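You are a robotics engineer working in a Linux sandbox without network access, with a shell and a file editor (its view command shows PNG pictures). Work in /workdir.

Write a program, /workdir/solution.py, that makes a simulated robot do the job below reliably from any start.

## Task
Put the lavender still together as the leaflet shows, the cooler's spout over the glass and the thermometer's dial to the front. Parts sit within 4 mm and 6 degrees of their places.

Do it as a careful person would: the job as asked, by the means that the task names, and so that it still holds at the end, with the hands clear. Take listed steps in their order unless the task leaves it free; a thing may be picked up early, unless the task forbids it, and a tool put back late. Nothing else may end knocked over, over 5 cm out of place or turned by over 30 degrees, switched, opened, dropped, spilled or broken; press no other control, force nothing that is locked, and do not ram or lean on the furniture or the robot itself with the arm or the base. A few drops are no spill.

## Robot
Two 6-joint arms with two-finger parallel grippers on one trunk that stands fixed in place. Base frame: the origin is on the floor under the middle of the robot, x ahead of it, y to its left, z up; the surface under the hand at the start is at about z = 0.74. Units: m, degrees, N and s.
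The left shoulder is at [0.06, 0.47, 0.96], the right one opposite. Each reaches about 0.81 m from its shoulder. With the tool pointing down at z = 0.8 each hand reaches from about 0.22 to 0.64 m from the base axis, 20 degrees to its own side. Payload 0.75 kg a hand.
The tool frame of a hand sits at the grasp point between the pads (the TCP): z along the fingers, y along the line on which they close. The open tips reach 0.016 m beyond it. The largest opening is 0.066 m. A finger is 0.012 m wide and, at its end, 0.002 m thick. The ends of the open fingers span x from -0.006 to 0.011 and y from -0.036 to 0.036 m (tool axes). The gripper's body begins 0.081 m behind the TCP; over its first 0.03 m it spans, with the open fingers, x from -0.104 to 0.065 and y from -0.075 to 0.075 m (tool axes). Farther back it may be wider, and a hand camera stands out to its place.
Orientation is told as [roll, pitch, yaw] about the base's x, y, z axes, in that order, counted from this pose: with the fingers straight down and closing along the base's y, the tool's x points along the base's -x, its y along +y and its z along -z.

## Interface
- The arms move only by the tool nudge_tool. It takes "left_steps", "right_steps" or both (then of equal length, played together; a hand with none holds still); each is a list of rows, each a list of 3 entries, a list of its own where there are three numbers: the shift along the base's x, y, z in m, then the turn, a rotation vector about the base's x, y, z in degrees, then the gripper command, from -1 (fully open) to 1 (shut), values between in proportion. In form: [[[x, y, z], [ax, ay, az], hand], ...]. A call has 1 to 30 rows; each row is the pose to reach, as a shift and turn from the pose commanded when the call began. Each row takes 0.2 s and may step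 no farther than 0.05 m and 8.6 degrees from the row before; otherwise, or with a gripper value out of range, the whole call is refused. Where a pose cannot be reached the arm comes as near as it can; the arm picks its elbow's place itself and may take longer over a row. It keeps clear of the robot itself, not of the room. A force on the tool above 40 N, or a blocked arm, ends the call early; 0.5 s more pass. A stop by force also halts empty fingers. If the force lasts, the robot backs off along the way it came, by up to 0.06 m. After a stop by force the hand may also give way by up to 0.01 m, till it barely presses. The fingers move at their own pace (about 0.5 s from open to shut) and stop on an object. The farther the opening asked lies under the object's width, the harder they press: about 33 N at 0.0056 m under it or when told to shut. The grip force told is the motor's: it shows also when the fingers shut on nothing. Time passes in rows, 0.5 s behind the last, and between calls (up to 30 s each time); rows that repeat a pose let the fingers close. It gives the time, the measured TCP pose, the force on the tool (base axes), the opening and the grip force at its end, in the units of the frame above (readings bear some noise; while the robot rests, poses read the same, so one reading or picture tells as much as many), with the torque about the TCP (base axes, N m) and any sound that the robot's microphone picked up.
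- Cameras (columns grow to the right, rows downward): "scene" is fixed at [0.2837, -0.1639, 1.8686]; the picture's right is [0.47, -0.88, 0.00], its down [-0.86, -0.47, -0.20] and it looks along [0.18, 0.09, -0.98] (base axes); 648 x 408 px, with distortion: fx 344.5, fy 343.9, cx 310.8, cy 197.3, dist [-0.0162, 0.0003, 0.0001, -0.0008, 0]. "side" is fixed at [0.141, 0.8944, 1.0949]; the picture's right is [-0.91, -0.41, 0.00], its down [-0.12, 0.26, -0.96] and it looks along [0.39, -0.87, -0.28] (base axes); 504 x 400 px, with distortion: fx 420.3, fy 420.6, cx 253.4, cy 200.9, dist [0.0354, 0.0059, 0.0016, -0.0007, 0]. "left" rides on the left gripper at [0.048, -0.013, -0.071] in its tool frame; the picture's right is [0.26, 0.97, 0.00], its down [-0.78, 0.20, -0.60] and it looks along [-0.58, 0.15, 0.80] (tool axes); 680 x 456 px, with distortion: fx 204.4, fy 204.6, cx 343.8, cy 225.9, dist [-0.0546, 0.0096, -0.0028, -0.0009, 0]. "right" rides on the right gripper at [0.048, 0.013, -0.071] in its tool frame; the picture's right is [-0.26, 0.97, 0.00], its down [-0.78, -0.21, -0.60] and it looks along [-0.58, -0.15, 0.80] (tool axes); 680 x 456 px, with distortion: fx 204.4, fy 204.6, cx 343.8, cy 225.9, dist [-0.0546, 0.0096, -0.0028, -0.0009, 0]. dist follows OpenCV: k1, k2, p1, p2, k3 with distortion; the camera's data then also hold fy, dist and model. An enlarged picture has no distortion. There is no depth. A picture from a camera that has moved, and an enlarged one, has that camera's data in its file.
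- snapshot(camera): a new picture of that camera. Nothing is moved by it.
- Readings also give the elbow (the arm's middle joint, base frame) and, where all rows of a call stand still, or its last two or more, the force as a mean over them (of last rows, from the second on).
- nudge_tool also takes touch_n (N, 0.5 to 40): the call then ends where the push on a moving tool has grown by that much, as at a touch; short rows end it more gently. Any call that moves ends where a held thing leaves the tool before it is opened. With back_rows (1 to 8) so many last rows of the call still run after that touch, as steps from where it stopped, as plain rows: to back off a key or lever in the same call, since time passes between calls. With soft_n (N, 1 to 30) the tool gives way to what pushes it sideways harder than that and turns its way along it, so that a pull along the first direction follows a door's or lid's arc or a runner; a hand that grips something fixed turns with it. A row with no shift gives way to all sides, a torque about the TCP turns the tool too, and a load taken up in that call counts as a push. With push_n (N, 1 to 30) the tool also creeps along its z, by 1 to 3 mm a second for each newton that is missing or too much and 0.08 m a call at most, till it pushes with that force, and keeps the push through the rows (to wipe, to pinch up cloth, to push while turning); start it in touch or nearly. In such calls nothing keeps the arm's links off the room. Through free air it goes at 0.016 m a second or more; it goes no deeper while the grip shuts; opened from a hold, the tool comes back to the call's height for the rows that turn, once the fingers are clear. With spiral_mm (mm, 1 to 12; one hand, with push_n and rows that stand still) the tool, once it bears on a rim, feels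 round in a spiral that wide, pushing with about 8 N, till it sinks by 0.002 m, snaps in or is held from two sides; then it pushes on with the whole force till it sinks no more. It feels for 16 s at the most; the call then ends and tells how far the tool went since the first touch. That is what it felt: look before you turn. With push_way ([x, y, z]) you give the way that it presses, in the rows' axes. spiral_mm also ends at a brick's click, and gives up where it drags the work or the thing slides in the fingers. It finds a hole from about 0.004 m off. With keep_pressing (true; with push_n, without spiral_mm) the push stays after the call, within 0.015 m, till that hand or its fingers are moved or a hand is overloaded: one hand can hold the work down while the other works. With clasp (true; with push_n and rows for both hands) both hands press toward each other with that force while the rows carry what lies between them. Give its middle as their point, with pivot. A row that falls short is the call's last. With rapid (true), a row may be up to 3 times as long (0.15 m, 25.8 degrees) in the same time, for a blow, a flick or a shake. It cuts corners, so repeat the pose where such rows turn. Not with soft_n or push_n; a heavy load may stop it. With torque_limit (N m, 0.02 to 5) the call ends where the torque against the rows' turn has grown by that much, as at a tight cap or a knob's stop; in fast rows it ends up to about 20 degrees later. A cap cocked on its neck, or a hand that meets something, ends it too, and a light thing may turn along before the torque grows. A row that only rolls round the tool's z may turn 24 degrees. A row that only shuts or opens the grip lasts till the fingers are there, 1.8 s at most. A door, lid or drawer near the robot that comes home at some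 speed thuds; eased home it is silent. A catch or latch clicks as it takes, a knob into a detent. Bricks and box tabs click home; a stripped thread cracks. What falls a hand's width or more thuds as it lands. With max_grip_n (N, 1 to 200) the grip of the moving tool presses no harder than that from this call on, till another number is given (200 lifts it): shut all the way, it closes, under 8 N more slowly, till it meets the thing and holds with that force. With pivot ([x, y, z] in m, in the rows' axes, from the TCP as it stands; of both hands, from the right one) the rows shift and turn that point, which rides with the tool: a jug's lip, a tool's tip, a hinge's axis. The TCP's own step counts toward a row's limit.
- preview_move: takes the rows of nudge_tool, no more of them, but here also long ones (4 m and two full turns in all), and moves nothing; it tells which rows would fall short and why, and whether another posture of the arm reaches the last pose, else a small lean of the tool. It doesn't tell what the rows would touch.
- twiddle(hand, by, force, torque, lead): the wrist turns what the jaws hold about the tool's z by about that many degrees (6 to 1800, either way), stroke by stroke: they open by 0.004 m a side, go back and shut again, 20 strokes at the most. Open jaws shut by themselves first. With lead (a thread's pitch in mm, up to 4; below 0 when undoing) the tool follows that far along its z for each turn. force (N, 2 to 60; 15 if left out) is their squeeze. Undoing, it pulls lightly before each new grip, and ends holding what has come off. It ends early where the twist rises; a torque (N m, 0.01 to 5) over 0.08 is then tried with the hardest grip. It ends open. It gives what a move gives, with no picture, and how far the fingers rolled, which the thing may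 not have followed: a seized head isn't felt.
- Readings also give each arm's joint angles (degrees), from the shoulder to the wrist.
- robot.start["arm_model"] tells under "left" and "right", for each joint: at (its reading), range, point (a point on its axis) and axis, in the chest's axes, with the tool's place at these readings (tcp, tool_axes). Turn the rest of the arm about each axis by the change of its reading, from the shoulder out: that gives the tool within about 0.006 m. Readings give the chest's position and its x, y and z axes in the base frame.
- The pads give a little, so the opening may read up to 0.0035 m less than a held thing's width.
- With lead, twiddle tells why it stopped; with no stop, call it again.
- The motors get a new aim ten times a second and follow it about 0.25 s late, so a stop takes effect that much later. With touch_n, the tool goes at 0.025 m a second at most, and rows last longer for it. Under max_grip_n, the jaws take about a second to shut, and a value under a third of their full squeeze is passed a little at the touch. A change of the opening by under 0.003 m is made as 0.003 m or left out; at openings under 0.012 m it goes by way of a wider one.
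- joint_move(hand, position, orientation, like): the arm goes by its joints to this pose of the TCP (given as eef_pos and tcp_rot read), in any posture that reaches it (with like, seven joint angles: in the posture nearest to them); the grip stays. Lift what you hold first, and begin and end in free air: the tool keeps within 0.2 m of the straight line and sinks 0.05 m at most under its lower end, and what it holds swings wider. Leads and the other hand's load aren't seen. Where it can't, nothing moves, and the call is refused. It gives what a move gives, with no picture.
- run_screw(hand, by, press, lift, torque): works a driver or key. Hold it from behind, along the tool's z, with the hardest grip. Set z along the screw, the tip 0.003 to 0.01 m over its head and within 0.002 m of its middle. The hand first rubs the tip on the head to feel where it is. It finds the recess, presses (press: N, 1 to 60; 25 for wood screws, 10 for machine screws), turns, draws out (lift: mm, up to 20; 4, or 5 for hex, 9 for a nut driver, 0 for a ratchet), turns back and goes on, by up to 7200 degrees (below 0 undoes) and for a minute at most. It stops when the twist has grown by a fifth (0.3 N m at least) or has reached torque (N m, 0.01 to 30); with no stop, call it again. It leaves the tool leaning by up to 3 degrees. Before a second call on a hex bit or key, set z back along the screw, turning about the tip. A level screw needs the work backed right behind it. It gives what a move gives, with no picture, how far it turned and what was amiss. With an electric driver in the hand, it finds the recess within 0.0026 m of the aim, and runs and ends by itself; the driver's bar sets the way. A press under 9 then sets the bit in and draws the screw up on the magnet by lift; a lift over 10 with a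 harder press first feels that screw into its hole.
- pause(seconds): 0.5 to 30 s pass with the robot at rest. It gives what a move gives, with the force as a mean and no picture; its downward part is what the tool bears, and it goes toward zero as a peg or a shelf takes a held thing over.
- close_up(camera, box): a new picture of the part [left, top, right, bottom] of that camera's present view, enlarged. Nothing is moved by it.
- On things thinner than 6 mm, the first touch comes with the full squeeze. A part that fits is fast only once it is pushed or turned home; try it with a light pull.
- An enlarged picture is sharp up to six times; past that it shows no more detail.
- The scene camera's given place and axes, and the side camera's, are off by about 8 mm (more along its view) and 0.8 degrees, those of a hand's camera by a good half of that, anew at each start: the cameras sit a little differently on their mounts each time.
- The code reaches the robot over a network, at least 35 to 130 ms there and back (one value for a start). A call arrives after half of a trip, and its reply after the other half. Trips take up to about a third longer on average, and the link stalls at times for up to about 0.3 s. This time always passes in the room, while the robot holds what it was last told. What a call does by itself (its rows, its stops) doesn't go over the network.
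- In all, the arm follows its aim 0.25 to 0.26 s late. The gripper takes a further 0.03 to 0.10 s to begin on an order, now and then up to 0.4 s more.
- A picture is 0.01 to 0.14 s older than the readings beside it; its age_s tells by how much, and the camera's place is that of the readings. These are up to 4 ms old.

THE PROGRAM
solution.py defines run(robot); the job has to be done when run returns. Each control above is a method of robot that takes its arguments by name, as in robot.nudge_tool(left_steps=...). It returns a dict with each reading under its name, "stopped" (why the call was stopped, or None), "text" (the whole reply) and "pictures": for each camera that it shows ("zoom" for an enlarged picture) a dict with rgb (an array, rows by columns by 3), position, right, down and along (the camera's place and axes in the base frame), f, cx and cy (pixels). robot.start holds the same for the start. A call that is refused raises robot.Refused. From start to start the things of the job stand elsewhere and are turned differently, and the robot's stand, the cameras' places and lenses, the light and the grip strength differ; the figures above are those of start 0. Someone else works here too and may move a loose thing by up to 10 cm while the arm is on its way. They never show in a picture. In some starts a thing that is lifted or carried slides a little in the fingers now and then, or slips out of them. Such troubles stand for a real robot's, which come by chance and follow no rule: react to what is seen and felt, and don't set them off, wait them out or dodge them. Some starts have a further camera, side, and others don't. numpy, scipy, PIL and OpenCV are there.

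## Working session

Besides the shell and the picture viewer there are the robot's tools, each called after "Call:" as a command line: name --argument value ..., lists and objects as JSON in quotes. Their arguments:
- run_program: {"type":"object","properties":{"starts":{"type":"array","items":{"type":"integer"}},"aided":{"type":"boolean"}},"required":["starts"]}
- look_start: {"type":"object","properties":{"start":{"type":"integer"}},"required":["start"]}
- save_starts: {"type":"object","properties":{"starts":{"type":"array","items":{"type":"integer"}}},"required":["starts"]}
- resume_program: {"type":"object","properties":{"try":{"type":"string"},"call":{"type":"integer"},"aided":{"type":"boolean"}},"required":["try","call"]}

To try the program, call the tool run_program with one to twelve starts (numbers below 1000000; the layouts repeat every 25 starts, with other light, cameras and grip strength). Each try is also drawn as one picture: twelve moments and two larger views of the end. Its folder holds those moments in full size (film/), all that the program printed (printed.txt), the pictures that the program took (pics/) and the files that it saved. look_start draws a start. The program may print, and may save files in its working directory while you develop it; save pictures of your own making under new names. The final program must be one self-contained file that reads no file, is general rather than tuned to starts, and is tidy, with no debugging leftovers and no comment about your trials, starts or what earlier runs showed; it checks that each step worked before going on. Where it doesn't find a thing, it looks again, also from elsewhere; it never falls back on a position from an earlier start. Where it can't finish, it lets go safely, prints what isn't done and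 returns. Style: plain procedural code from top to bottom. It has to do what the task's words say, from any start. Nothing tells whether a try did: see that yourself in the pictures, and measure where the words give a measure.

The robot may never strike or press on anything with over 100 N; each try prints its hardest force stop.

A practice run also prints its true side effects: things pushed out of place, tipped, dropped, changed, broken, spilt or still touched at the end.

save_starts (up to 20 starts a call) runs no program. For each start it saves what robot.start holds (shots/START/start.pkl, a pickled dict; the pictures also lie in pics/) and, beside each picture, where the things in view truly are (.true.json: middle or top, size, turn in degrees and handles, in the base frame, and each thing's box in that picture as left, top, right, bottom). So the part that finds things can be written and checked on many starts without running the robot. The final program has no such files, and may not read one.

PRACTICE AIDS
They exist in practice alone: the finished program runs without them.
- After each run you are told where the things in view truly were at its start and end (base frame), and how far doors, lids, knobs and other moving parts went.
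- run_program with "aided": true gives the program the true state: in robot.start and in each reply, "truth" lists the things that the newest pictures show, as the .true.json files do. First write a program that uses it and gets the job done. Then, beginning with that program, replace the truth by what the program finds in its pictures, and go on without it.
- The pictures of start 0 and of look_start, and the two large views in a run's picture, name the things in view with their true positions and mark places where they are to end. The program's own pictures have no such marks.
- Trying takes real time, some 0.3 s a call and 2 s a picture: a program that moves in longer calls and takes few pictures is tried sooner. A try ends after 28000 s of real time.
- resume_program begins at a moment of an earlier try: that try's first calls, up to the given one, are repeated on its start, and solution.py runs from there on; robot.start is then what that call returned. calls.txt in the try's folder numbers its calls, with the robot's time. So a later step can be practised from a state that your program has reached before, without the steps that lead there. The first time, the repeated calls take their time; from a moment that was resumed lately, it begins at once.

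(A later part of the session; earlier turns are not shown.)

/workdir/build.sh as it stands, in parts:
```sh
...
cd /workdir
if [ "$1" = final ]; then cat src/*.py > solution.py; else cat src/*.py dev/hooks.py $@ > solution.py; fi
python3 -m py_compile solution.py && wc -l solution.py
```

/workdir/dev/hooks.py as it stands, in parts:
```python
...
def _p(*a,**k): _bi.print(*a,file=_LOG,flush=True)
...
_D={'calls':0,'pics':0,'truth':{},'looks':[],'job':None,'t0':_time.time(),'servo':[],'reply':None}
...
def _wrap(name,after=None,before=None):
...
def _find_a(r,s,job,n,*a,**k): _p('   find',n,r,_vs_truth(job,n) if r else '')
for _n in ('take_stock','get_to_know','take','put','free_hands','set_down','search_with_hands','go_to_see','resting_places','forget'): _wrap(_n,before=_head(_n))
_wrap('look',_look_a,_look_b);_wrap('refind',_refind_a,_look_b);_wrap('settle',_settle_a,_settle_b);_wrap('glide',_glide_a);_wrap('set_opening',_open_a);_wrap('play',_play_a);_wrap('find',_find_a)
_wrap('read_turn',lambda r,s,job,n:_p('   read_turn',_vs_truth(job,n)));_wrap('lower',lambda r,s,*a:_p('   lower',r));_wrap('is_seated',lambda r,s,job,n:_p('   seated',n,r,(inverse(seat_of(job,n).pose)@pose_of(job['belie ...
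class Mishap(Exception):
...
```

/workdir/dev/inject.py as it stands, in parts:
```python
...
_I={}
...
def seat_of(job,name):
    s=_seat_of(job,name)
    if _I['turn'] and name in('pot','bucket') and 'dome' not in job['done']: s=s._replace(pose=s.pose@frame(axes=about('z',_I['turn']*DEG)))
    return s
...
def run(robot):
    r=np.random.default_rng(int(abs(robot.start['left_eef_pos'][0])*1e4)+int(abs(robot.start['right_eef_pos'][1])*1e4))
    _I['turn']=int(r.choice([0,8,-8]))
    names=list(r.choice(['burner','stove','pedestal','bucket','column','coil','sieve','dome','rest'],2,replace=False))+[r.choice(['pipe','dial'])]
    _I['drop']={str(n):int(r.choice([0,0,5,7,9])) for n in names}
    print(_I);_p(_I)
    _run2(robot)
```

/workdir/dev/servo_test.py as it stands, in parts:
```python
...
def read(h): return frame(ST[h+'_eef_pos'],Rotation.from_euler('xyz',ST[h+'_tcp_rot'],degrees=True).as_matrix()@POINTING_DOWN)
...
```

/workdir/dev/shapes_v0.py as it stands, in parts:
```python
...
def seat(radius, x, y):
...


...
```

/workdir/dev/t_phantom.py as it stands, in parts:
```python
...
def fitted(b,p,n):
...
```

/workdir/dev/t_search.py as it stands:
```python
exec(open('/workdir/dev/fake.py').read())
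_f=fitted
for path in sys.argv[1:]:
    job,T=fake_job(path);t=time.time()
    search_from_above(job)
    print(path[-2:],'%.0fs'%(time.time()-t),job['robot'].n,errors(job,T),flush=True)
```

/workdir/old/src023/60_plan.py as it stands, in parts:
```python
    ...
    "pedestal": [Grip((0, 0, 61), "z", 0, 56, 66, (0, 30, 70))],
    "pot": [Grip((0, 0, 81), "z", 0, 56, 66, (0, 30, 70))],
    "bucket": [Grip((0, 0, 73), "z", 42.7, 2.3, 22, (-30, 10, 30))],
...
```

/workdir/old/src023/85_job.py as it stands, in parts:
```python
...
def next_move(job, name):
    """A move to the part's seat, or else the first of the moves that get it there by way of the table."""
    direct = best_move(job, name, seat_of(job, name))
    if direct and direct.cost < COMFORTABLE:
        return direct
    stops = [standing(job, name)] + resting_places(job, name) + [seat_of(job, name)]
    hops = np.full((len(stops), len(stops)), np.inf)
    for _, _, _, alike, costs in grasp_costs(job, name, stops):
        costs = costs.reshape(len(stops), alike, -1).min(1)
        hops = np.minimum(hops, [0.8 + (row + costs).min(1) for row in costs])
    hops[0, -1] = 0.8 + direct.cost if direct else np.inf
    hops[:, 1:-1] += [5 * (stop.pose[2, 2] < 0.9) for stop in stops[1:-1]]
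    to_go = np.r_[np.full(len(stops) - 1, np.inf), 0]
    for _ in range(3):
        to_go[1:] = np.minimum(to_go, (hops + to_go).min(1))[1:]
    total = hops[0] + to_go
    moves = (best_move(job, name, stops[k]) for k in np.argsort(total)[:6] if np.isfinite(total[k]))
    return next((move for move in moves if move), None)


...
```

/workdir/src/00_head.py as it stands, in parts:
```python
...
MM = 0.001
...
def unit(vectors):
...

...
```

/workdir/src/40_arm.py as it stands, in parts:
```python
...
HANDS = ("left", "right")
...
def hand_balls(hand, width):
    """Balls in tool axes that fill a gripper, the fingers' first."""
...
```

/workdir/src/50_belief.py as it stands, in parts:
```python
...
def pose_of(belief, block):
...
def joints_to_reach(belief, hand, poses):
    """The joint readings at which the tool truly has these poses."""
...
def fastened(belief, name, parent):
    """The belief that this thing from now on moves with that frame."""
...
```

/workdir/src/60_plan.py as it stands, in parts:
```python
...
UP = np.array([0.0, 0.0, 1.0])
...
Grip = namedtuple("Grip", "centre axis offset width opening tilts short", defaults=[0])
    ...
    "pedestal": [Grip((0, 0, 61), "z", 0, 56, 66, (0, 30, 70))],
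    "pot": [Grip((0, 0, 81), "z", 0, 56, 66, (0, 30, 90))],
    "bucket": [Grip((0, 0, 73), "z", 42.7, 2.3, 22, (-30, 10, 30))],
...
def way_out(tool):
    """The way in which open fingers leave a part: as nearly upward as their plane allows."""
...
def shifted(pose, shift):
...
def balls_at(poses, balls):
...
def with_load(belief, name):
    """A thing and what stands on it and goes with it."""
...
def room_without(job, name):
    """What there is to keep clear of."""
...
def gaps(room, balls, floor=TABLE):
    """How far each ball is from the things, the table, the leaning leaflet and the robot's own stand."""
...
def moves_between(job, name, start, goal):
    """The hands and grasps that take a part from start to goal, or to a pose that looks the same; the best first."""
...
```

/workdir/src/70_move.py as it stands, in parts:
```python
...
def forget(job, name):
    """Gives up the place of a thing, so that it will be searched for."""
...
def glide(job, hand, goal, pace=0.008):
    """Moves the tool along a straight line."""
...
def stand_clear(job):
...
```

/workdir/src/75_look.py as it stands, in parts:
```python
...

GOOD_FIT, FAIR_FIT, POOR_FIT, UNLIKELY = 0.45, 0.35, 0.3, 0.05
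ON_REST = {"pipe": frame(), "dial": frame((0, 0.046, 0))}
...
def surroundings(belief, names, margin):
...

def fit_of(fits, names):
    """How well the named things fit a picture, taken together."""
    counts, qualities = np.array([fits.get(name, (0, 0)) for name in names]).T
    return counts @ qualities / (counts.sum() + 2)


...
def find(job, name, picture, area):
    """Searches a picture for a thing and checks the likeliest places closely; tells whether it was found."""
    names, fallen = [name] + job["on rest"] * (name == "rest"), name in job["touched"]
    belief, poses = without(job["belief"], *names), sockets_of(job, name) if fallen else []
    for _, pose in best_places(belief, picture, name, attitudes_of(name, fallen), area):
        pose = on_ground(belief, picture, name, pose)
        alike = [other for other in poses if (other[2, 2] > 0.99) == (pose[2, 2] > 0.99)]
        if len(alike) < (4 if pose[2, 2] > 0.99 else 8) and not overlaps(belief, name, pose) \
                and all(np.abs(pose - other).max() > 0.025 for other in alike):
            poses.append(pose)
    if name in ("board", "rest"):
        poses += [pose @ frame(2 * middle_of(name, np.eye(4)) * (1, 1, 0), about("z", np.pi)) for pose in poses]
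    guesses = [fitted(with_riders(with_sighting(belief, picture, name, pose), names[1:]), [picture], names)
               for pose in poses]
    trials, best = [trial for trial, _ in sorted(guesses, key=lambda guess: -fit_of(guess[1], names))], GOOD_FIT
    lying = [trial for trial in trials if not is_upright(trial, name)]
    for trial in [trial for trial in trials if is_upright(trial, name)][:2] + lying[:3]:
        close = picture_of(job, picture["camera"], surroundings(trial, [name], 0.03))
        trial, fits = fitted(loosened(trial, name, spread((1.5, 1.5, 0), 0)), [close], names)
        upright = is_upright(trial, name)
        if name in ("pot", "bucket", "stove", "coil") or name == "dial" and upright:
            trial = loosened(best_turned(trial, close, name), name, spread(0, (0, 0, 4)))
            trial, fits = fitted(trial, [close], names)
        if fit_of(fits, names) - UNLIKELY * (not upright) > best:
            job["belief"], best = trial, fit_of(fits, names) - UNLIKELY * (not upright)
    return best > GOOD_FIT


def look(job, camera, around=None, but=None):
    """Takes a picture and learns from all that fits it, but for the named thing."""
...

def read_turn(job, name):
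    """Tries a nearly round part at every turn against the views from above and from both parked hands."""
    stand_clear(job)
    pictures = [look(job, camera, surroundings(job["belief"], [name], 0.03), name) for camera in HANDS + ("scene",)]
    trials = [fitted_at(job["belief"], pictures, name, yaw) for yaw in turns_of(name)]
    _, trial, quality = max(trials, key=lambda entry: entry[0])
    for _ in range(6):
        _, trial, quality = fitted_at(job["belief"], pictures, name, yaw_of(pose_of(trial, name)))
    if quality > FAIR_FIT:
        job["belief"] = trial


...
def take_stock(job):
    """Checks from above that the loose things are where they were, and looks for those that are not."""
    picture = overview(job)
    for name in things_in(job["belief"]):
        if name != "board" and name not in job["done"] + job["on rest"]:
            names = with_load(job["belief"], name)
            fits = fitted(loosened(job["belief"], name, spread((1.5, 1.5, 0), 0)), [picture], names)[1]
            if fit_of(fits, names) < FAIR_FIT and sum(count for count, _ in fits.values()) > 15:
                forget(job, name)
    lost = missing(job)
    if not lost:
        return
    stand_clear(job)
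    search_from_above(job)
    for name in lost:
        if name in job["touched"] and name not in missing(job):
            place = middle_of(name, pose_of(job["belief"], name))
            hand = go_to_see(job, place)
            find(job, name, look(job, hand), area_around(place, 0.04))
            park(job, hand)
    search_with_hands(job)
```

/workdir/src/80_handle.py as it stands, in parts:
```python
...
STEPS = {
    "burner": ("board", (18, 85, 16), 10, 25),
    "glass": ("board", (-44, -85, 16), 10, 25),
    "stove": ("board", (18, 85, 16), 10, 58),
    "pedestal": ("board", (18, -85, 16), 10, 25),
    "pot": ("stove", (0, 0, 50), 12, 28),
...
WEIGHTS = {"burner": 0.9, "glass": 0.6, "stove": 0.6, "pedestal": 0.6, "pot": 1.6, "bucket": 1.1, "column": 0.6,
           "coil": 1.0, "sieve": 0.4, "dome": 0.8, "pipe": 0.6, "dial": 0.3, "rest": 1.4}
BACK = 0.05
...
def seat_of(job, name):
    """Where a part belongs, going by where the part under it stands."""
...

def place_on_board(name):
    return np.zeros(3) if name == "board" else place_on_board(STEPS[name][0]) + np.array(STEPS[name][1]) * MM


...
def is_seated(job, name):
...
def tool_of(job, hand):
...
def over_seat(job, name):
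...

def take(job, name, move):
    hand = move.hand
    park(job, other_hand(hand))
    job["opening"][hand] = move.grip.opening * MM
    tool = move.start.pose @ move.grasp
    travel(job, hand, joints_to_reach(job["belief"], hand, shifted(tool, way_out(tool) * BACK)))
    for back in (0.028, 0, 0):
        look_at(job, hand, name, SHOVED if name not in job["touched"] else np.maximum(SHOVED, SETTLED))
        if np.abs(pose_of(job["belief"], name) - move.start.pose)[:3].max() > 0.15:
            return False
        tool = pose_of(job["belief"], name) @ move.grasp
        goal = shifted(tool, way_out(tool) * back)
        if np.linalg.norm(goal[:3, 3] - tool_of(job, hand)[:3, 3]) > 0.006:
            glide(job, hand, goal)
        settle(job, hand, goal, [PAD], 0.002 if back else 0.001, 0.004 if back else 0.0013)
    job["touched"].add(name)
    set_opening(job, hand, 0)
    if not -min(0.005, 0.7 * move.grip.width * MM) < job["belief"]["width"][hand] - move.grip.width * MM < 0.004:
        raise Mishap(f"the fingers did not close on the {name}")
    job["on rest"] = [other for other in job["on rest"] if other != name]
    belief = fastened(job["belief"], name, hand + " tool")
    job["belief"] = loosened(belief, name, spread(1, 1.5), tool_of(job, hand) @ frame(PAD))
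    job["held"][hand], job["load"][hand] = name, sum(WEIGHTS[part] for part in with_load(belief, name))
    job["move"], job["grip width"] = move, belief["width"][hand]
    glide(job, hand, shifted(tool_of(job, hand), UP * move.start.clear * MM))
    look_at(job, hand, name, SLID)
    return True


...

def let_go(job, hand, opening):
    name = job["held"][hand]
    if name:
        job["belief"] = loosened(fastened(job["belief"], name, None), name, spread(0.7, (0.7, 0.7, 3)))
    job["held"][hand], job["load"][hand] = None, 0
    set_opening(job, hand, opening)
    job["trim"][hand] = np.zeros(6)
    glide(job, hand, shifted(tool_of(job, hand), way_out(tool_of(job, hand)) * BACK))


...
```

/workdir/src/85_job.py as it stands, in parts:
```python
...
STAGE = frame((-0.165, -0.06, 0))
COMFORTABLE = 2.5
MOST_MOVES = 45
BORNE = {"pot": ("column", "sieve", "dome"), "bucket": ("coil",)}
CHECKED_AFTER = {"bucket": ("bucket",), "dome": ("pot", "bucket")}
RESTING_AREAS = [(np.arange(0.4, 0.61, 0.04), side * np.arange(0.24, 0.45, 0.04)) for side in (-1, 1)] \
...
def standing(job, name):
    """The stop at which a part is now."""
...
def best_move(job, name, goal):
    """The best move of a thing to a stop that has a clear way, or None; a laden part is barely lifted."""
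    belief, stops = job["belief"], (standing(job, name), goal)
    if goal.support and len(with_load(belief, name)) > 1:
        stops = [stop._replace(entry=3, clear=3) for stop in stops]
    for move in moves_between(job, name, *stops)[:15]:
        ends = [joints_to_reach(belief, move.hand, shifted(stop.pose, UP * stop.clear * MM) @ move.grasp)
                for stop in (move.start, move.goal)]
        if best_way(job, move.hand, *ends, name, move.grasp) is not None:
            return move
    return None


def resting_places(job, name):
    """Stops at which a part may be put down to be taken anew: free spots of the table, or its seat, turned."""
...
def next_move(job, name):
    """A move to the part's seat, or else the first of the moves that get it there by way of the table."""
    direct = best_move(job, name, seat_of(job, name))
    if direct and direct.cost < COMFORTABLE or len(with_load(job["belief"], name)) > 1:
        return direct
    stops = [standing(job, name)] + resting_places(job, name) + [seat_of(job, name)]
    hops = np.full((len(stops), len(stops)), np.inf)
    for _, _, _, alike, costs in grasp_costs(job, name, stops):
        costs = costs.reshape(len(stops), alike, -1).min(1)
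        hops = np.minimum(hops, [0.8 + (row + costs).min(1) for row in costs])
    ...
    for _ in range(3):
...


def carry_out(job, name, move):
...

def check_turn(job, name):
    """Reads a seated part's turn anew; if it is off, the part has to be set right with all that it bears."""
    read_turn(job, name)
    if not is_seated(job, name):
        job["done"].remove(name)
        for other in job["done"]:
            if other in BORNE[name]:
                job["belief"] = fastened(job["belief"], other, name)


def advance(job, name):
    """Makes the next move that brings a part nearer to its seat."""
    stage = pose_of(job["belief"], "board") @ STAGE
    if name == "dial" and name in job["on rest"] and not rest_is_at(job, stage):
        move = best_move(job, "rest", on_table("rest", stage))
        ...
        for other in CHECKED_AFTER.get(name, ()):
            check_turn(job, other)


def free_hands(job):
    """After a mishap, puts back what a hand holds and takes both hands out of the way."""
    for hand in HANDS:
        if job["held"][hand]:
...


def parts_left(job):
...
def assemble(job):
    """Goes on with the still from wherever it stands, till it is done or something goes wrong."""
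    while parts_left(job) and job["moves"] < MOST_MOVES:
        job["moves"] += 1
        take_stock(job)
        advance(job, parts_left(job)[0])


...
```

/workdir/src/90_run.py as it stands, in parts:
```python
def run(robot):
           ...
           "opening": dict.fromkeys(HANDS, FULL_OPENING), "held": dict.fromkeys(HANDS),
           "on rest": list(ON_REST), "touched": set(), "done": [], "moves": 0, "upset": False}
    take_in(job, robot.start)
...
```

```bash
cd /workdir; python3 - <<'E'
import re
def sub(path,a,b):
    s=open(path).read();assert s.count(a)==1,(path,a,s.count(a));open(path,'w').write(s.replace(a,b))
p='src/75_look.py'
sub(p,'GOOD_FIT, FAIR_FIT, POOR_FIT, UNLIKELY = 0.45, 0.35, 0.3, 0.05','GOOD_FIT, FAIR_FIT, POOR_FIT, NO_FIT, UNLIKELY = 0.45, 0.35, 0.3, 0.2, 0.05')
sub(p,'''def fit_of(fits, names):
    """How well the named things fit a picture, taken together."""
    counts, qualities = np.array([fits.get(name, (0, 0)) for name in names]).T
    return counts @ qualities / (counts.sum() + 2)
''','''def fit_of(fits, names, few=2):
    """How well the named things fit a picture, taken together; few outline points count for little."""
    counts, qualities = np.array([fits.get(name, (0, 0)) for name in names]).T
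    return counts @ qualities / (counts.sum() + few)
''')
sub(p,'''    trials, best = [trial for trial, _ in sorted(guesses, key=lambda guess: -fit_of(guess[1], names))], GOOD_FIT
''','''    trials, best = [trial for trial, _ in sorted(guesses, key=lambda guess: -fit_of(guess[1], names, 5))], 0
''')
sub(p,'''        if fit_of(fits, names) - UNLIKELY * (not upright) > best:
            job["belief"], best = trial, fit_of(fits, names) - UNLIKELY * (not upright)
    return best > GOOD_FIT
''','''        fit, worth = (fit_of(fits, names, few) - UNLIKELY * (not upright) for few in (2, 20))
        if fit > GOOD_FIT and worth > max(best, POOR_FIT):
            job["belief"], best = trial, worth
    return best > 0
''')
sub(p,'''def read_turn(job, name):
    """Tries a nearly round part at every turn against the views from above and from both parked hands."""
    stand_clear(job)
    pictures = [look(job, camera, surroundings(job["belief"], [name], 0.03), name) for camera in HANDS + ("scene",)]
''','''def all_round(job, names, but=None):
    """Pictures of these things from both parked hands and from above."""
    stand_clear(job)
    return [look(job, camera, surroundings(job["belief"], names, 0.03), but) for camera in HANDS + ("scene",)]


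def look_over(job):
    """Gives up the seated parts that are no longer where they were put; the stove's bars hide the burner."""
    names = [name for name in job["done"] if name != "burner"]
    fits = fitted(job["belief"], all_round(job, names), names)[1] if names else {}
    for name, (count, quality) in fits.items():
        if count > 25 and quality < NO_FIT:
            job["touched"].add(name)
            forget(job, name)


def read_turn(job, name):
    """Tries a nearly round part at every turn against the views from all round."""
    pictures = all_round(job, [name], name)
''')
sub(p,'''            job["touched"].add(name)
            forget(job, name)
''','''            forget(job, name)
''')
p='src/80_handle.py'
sub(p,'''    return name in STEPS and STEPS[name][0] in job["done"] + ["board"] \\
        and np.linalg.norm((pose_of(job["belief"], name) - seat_of(job, name).pose)[:2, 3]) < 0.03
''','''    return name in STEPS and np.linalg.norm((pose_of(job["belief"], name) - seat_of(job, name).pose)[:2, 3]) < 0.03
''')
sub(p,'''def take(job, name, move):
    hand = move.hand
''','''def take(job, name, move):
    """Grips and lifts a part, unless it turns out to stand too far from where the move expects it; tells which."""
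    hand = move.hand
''')
sub(p,'''        if np.abs(pose_of(job["belief"], name) - move.start.pose)[:3].max() > 0.15:
''','''        if (np.abs(pose_of(job["belief"], name) - move.start.pose)[:3] > (0.15, 0.15, 0.15, 0.015)).any():
''')
sub(p,'''sum(WEIGHTS[part] for part in with_load(belief, name))''','''sum(WEIGHTS[part] for part in with_load(belief, name))''')
sub(p,'''    job["trim"][hand] = np.zeros(6)
    glide(job, hand, shifted(tool_of(job, hand), way_out(tool_of(job, hand)) * BACK))
''','''    job["trim"][hand] = np.zeros(6)
    back_off(job, hand)
''')
sub(p,'''def let_go(job, hand, opening):
''','''def back_off(job, hand):
    """Draws the open hand away by its way out or, where that is not clear, more along its own axis."""
    tool, room = tool_of(job, hand), room_without(job, None)
    ways = BACK * unit(way_out(tool) - np.array([[0], [1], [10]]) * tool[:3, 2])
    tools = shifted(tool, ways[:, None] * np.array([[0.4], [0.7], [1]]))
    gap = gaps(room, balls_at(tools, hand_balls(hand, job["opening"][hand]))).min((1, 2))
    glide(job, hand, tools[np.minimum(gap, 0).argmax(), -1])


def let_go(job, hand, opening):
''')
p='src/85_job.py'
sub(p,'''MOST_MOVES = 45
BORNE = {"pot": ("column", "sieve", "dome"), "bucket": ("coil",)}
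''','''MOST_MOVES = 12
''')
sub(p,'''    """The best move of a thing to a stop that has a clear way, or None; a laden part is barely lifted."""
    belief, stops = job["belief"], (standing(job, name), goal)
    if goal.support and len(with_load(belief, name)) > 1:
        stops = [stop._replace(entry=3, clear=3) for stop in stops]
    for move in moves_between(job, name, *stops)[:15]:
        ends = [joints_to_reach(belief, move.hand, shifted(stop.pose, UP * stop.clear * MM) @ move.grasp)
''','''    """The best move of a thing to a stop that has a clear way, or None."""
    for move in moves_between(job, name, standing(job, name), goal)[:15]:
        ends = [joints_to_reach(job["belief"], move.hand, shifted(stop.pose, UP * stop.clear * MM) @ move.grasp)
''')
sub(p,''' < COMFORTABLE or len(with_load(job["belief"], name)) > 1:''',''' < COMFORTABLE:''')
sub(p,'''def check_turn(job, name):
    """Reads a seated part's turn anew; if it is off, the part has to be set right with all that it bears."""
    read_turn(job, name)
    if not is_seated(job, name):
        job["done"].remove(name)
        for other in job["done"]:
            if other in BORNE[name]:
                job["belief"] = fastened(job["belief"], other, name)


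def advance(job, name):
    """Makes the next move that brings a part nearer to its seat."""
    stage = pose_of(job["belief"], "board") @ STAGE
''','''def set_aside(job, name):
    """Takes a seated part off again, to get at what is under it."""
    moves = [best_move(job, name, stop) for stop in resting_places(job, name)]
    carry_out(job, name, min(filter(None, moves), key=lambda move: move.cost, default=None))
    if not over_seat(job, name):
        job["done"].remove(name)


def advance(job, name):
    """Makes the next move that brings a part nearer to its seat."""
    burden = [other for other in STEPS if other in job["done"] and name in stack_under(other)]
    if burden and not is_seated(job, name):
        return set_aside(job, burden[-1])
    stage = pose_of(job["belief"], "board") @ STAGE
''')
sub(p,'''            check_turn(job, other)
''','''            read_turn(job, other)
            if not is_seated(job, other):
                job["done"].remove(other)
''')
sub(p,'''    while parts_left(job) and job["moves"] < MOST_MOVES:
        job["moves"] += 1
        take_stock(job)
        advance(job, parts_left(job)[0])
''','''    while parts_left(job) and job["moves"].count(parts_left(job)[0]) < MOST_MOVES:
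        take_stock(job)
        job["moves"].append(parts_left(job)[0])
        advance(job, parts_left(job)[0])
        if not parts_left(job):
            look_over(job)
''')
sub(p,'''                free_hands(job)
            job["upset"] = False''','''                free_hands(job)
                look_over(job)
            job["upset"] = False''')
sub('src/90_run.py','"moves": 0','"moves": []')
p='src/80_handle.py'
sub(p,'''def place_on_board(name):
    return np.zeros(3) if name == "board" else place_on_board(STEPS[name][0]) + np.array(STEPS[name][1]) * MM
''','''def stack_under(name):
    """The parts that bear this one, down to the board."""
    support = STEPS[name][0]
    return [] if support == "board" else [support] + stack_under(support)


def place_on_board(name):
    return np.sum([STEPS[part][1] for part in [name] + stack_under(name)], 0) * MM
''')
sub('src/60_plan.py','"pot": [Grip((0, 0, 81), "z", 0, 56, 66, (0, 30, 90))]','"pot": [Grip((0, 0, 81), "z", 0, 56, 66, (0, 30, 70))]')
E
grep -n '"pot": \[Grip' old/src023/60_plan.py; cat src/40_arm.py; cat src/00_head.py | head -30
```

```text
18:    "pot": [Grip((0, 0, 81), "z", 0, 56, 66, (0, 30, 70))],
31:    "pot": [Grip((0, 0, 81), "z", 27.2, 1.5, 20, (-60, 0, 60))],


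# ---------------------------------------------------------------- the arms

HANDS = ("left", "right")
SHOULDER = {"left": np.array([0.06, 0.47, 0.96]), "right": np.array([0.06, -0.47, 0.96])}
COUNTING = {"left": np.array([-1, 1, 1, -1, 1, -1]), "right": np.ones(6)}
UPPER_ARM, FOREARM, WRIST = np.array([0.06, 0, 0.3]), 0.3, 0.1997
POINTING_DOWN = np.diag([-1.0, 1.0, -1.0])
LOWEST = np.array([-100, -60, 24, -170, 12, -170]) * DEG
HIGHEST = np.array([100, 70, 160, 170, 120, 170]) * DEG
SAG = np.array([0, 2.0, 1.3, 2.3, 1.3, 0]) * DEG
SAG_PER_NEWTON = np.array([0, 0.4, 0.3, 1.0, 1.0, 1.0]) * DEG
STICKING = np.array([0.14, 0.09, 0.42, 0.14, 0.2, 0.11]) * DEG
STICKING_WITH_LEVER = np.array([0, 1.25, 0, 0, 0, 0]) * DEG


def other_hand(hand):
    return "right" if hand == "left" else "left"


def aimed(azimuth, tilt):
    """Axes of a tool that closes level and is raised by tilt from straight down toward azimuth."""
    return about("z", azimuth) @ about("y", -tilt) @ POINTING_DOWN


def linkage(hand, joints):
    """The tool's pose, and each joint's axis and a point on it."""
    q1, q2, q3, q4, q5, q6 = np.moveaxis(joints, -1, 0)
    swing = about("z", q1)
    forearm = swing @ about("y", q2 + q3)
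    rolled = forearm @ about("z", q4)
    tool = rolled @ about("y", q5) @ about("z", q6)
    elbow = SHOULDER[hand] + swing @ about("y", q2) @ UPPER_ARM
    wrist = elbow + FOREARM * forearm[..., 2]
    shoulder = np.broadcast_to(SHOULDER[hand], elbow.shape)
    axes = np.stack([swing[..., 2], swing[..., 1], swing[..., 1], forearm[..., 2], rolled[..., 1], tool[..., 2]], -2)
    points = np.stack([shoulder, shoulder, elbow, wrist, wrist, wrist], -2)
    return frame(wrist + WRIST * tool[..., 2], tool), axes, points


def joints_for(hand, pose):
    wrist = pose[..., :3, 3] - WRIST * pose[..., :3, 2] - SHOULDER[hand]
    span, upper = np.linalg.norm(wrist, axis=-1), np.linalg.norm(UPPER_ARM)
    q1 = np.arctan2(wrist[..., 1], wrist[..., 0])
    lean = np.arccos(wrist[..., 2] / span)
    q2 = lean - np.arccos(np.clip((upper ** 2 + span ** 2 - FOREARM ** 2) / (2 * upper * span), -1, 1))
    q2 = q2 - np.arctan2(UPPER_ARM[0], UPPER_ARM[2])
    pitch = lean + np.arccos(np.clip((FOREARM ** 2 + span ** 2 - upper ** 2) / (2 * FOREARM * span), -1, 1))
    rest = about("y", -pitch) @ about("z", -q1) @ pose[..., :3, :3]
    return np.stack([q1, q2, pitch - q2, np.arctan2(rest[..., 1, 2], rest[..., 0, 2]),
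                     np.arccos(np.clip(rest[..., 2, 2], -1, 1)), np.arctan2(rest[..., 2, 1], -rest[..., 2, 0])], -1)


def give_of(hand, joints, load):
    """How far each joint sags below its command, and how far friction lets it stay from there."""
    tool, axes, points = linkage(hand, joints)
    lever = (np.cross(tool[..., None, :3, 3] - points, (0, 0, -1)) * axes).sum(-1)
    return (SAG + load * SAG_PER_NEWTON) * lever, STICKING + STICKING_WITH_LEVER * np.abs(lever)


# Balls (x, y, z, radius in mm, tool axes) that fill the right gripper's body and one of its shut fingers.
BODY_BALLS = np.array([(x, y, -92, 16) for x in (-7, 7) for y in range(-62, 63, 31)]
                      + [(x, y, z, 24) for x in (-90, -55, -20, -2) for y in (-6, 6) for z in (-127,)]
                      + [(52, 13, -85, 17), (30, 8, -92, 11), (0, 0, -160, 35), (0, 0, -200, 38)], float)
FINGER_BALLS = np.array([(x, y, z, r) for xs, y, z, r in [
    ((2.5, 7.5), 1.5, 13, 3), ((0, 8), 3, 5, 3.5), ((-3, 9), 5, -5, 5), ((-5, 11), 8, -17, 6.5),
    ((-8, 11), 12, -30, 8.5), ((-12, 17), 15, -46, 11), ((-6, 10), 16, -65, 12)] for x in xs], float)


def hand_balls(hand, width):
    """Balls in tool axes that fill a gripper, the fingers' first."""
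    finger = FINGER_BALLS * MM + (0, width / 2, 0, 0)
    return np.r_[finger, finger * (1, -1, 1, 1), BODY_BALLS * MM * (1, 1 if hand == "right" else -1, 1, 1)]


def arm_balls(hand, joints):
    """Balls in the base frame that fill the upper arm and the forearm."""
    shoulder, elbow, wrist = (linkage(hand, joints)[2][..., k, None, :] for k in (0, 2, 3))
    parts = np.linspace(0, 1, 7)[:, None]
    centres = np.concatenate([shoulder + parts * (elbow - shoulder), elbow + parts * (wrist - elbow)], -2)
    radii = np.r_[np.full(7, 0.065), np.linspace(0.05, 0.035, 7)]
    return np.concatenate([centres, np.broadcast_to(radii[:, None], centres.shape[:-1] + (1,))], -1)
from collections import namedtuple
from itertools import product

import cv2
import numpy as np
from scipy.spatial import ConvexHull, cKDTree
from scipy.spatial.transform import Rotation

MM = 0.001
DEG = np.pi / 180
TABLE = 0.74


# ---------------------------------------------------------------- geometry

def turn(vector):
    return Rotation.from_rotvec(vector).as_matrix()


def turn_of(matrix):
    return Rotation.from_matrix(matrix).as_rotvec()


def about(axis, angle):
    """Rotation matrices about the axis "x", "y" or "z"."""
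    k = "xyz".index(axis)
    i, j = (k + 1) % 3, (k + 2) % 3
    axes = np.zeros(np.shape(angle) + (3, 3))
    axes[..., k, k] = 1
    axes[..., i, i] = axes[..., j, j] = np.cos(angle)
```

```bash
cd /workdir; sed -i 's/tools\[np.minimum(gap, 0).argmax(), -1\]/tools[np.minimum(gap, -0.002).argmax(), -1]/' src/80_handle.py
python3 - <<'E'
p='dev/inject.py';s=open(p).read()
s=s.replace("""    if _I['turn'] and name in('pot','bucket') and 'dome' not in job['done']: s=""","""    if 'dome' in job['done']: _I['turn']=0
    if _I['turn'] and name in _I['which']: s=""")
s=s.replace("""    _I['turn']=int(r.choice([0,8,-8]))
""","""    _I['turn']=int(r.choice([0,8,-8]));_I['which']=[('pot',),('bucket',)][r.integers(2)]
""")
s=s.replace("'dome','rest'],2,replace=False))+[r.choice(['pipe','dial'])]","'dome','rest','glass','pot','dial'],3,replace=False))")
open(p,'w').write(s)
p='dev/hooks.py';s=open(p).read()
s=s.replace("'resting_places','forget')","'resting_places','forget','set_aside','look_over')")
s=s.replace("_wrap('read_turn',","_wrap('look_over',lambda r,s,job:_p('   look_over',' '.join('%s%d:%d'%(m[:3],v[0],v[1]*100) for m,v in _D['fits'][-1].items())));_wrap('read_turn',")
open(p,'w').write(s)
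E
./build.sh dev/inject.py; python3 -m pyflakes solution.py 2>/dev/null | head; cat dev/t_pipe.py | head -30; cat dev/t_fallen.py | head -40; python3 dev/t_search.py runs/00[0-9]*_start*/ 2>&1 | tail -3; ls runs/*/data.pkl | wc -l
```

```text
2041 solution.py
exec(open('dev/t_plan.py').read().split("\nif __name__")[0])
def assembled(s,upto):
    job,T=make_job(s)
    for n in list(STEPS)[:upto]:
        job['belief']=with_frame(job['belief'],n,seat_of(job,n).pose,np.zeros(6));job['done'].append(n)
    return job,T
if __name__=='__main__':
  for s in range(25):
    job,T=assembled(s,10)
    mv=moves_between(job,'pipe',standing(job,'pipe'),seat_of(job,'pipe'))
    m=mv[0] if mv else None
    st=on_table('rest',B@STAGE);mr=moves_between(job,'rest',standing(job,'rest'),st)
    r=mr[0] if mr else None
    print(s,(T['rest'][:2,3]/MM).round(),'%4.0f'%(yaw_of(T['rest'])/DEG),len(mv),m and '%s %.1f %s -> %s'%(m.hand,m.cost,f(job,m.hand,m.start.pose@m.grasp)[:17],f(job,m.hand,m.goal.pose@m.grasp)[:17]),'| rest+pipe',r and '%s %.1f %s -> %s'%(r.hand,r.cost,f(job,r.hand,r.start.pose@r.grasp)[:17],f(job,r.hand,r.goal.pose@r.grasp)[:17]),flush=True)
exec(open('dev/t_plan.py').read().split('\nif __name__')[0])
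rng=np.random.default_rng(int(sys.argv[1]))
for n in sys.argv[3:]:
  A=resting_attitudes(n)
  for k in range(int(sys.argv[2])):
    s=int(rng.integers(25));job,T=make_job(s)
    for m in STEPS:
        if m==n: break
        job['belief']=with_frame(job['belief'],m,seat_of(job,m).pose,np.zeros(6));job['done'].append(m)
    home=pose_of(job['belief'],n)[:3,3]
    if n=='dial':
        job['belief']=with_frame(job['belief'],'rest',B@STAGE,np.zeros(6));home=(B@STAGE)[:3,3]+(0,.046,0)
    if n=='pipe': home=home+pose_of(job['belief'],n)[:3,:3]@(0,-.08,0)
    job['on rest']=[x for x in job['on rest'] if x!=n];room=room_without(job,n)
    a=A[k%min(len(A),4)]
    while True:
        c=home+(np.array([.53,0,0])-home)*rng.uniform(0,.5)+rng.normal(0,.04,3);c[2]=TABLE
        pose=frame(c,about('z',rng.uniform(0,6.28)))@a
        if room[0].query(apply(pose,CLOUDS[n]))[0].min()>.004 and not(abs(c[0]-.5124)<.09 and abs(c[1])<.16): break
    job['belief']=with_frame(job['belief'],n,pose,np.zeros(6));t=time.time();out=[]
    for j in range(5):
        if is_seated(job,n): break
        m=next_move(job,n)
        if m is None: out.append('NONE');break
        out.append('%s%.1f g%d/%d>%s'%(m.hand[0],m.cost,m.grip.width,m.grip.short,m.goal.support or 'up%.1f'%m.goal.pose[2,2]))
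        job['belief']=with_frame(job['belief'],n,m.goal.pose,np.zeros(6))
    print(n,s,(c[:2]/MM).round(),'down',(-pose[2,:3]).round(1),'top az %.0f'%(np.arctan2(pose[1,2],pose[0,2])/DEG),out,'OK' if is_seated(job,n) else 'FAIL','%.0fs'%(time.time()-t),flush=True)
          ~~~~~~~~^^^^^^
  File "<string>", line 20, in fake_job
FileNotFoundError: [Errno 2] No such file or directory: 'runs/002_start1//data.pkl'
21
```

```bash
cd /workdir; ls -d runs/*/data.pkl | tr '\n' ' '; timeout 560 python3 dev/t_search.py $(ls runs/*/data.pkl | xargs -n1 dirname | head -12) 2>&1 | tail -13
```

```text
runs/008_start0/data.pkl runs/008_start10/data.pkl runs/008_start4/data.pkl runs/013_start0/data.pkl runs/013_start1/data.pkl runs/013_start2/data.pkl runs/013_start3/data.pkl runs/013_start5/data.pkl runs/013_start6/data.pkl runs/021_start31/data.pkl runs/021_start38/data.pkl runs/021_start50/data.pkl runs/021_start51/data.pkl runs/021_start52/data.pkl runs/021_start53/data.pkl runs/021_start54/data.pkl runs/021_start55/data.pkl runs/021_start57/data.pkl runs/021_start58/data.pkl runs/021_start59/data.pkl runs/021_start60/data.pkl Traceback (most recent call last):
  File "/workdir/dev/t_search.py", line 4, in <module>
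    job,T=fake_job(path);t=time.time()
          ~~~~~~~~^^^^^^
  File "<string>", line 20, in fake_job
TypeError: tuple indices must be integers or slices, not strxargs: dirname: terminated by signal 13
```

```bash
cd /workdir; timeout 570 python3 dev/t_search.py $(ls runs/021*/data.pkl | xargs -n1 dirname | head -12) 2>&1 | tail -13
```

```text
31 20s 27 bucket:1mm,49deg coil:1mm,12deg
38 25s 23 coil:2mm,17deg
50 26s 23 coil:2mm,74deg
51 25s 22 
52 26s 23 coil:1mm,10deg
53 20s 23 coil:1mm,59deg
54 22s 27 coil:2mm,-33deg
55 28s 22 
57 25s 22 coil:2mm,53deg
58 24s 26 coil:2mm,9deg
59 25s 23 coil:8mm,17deg
60 23s 23 coil:5mm,-13deg
```

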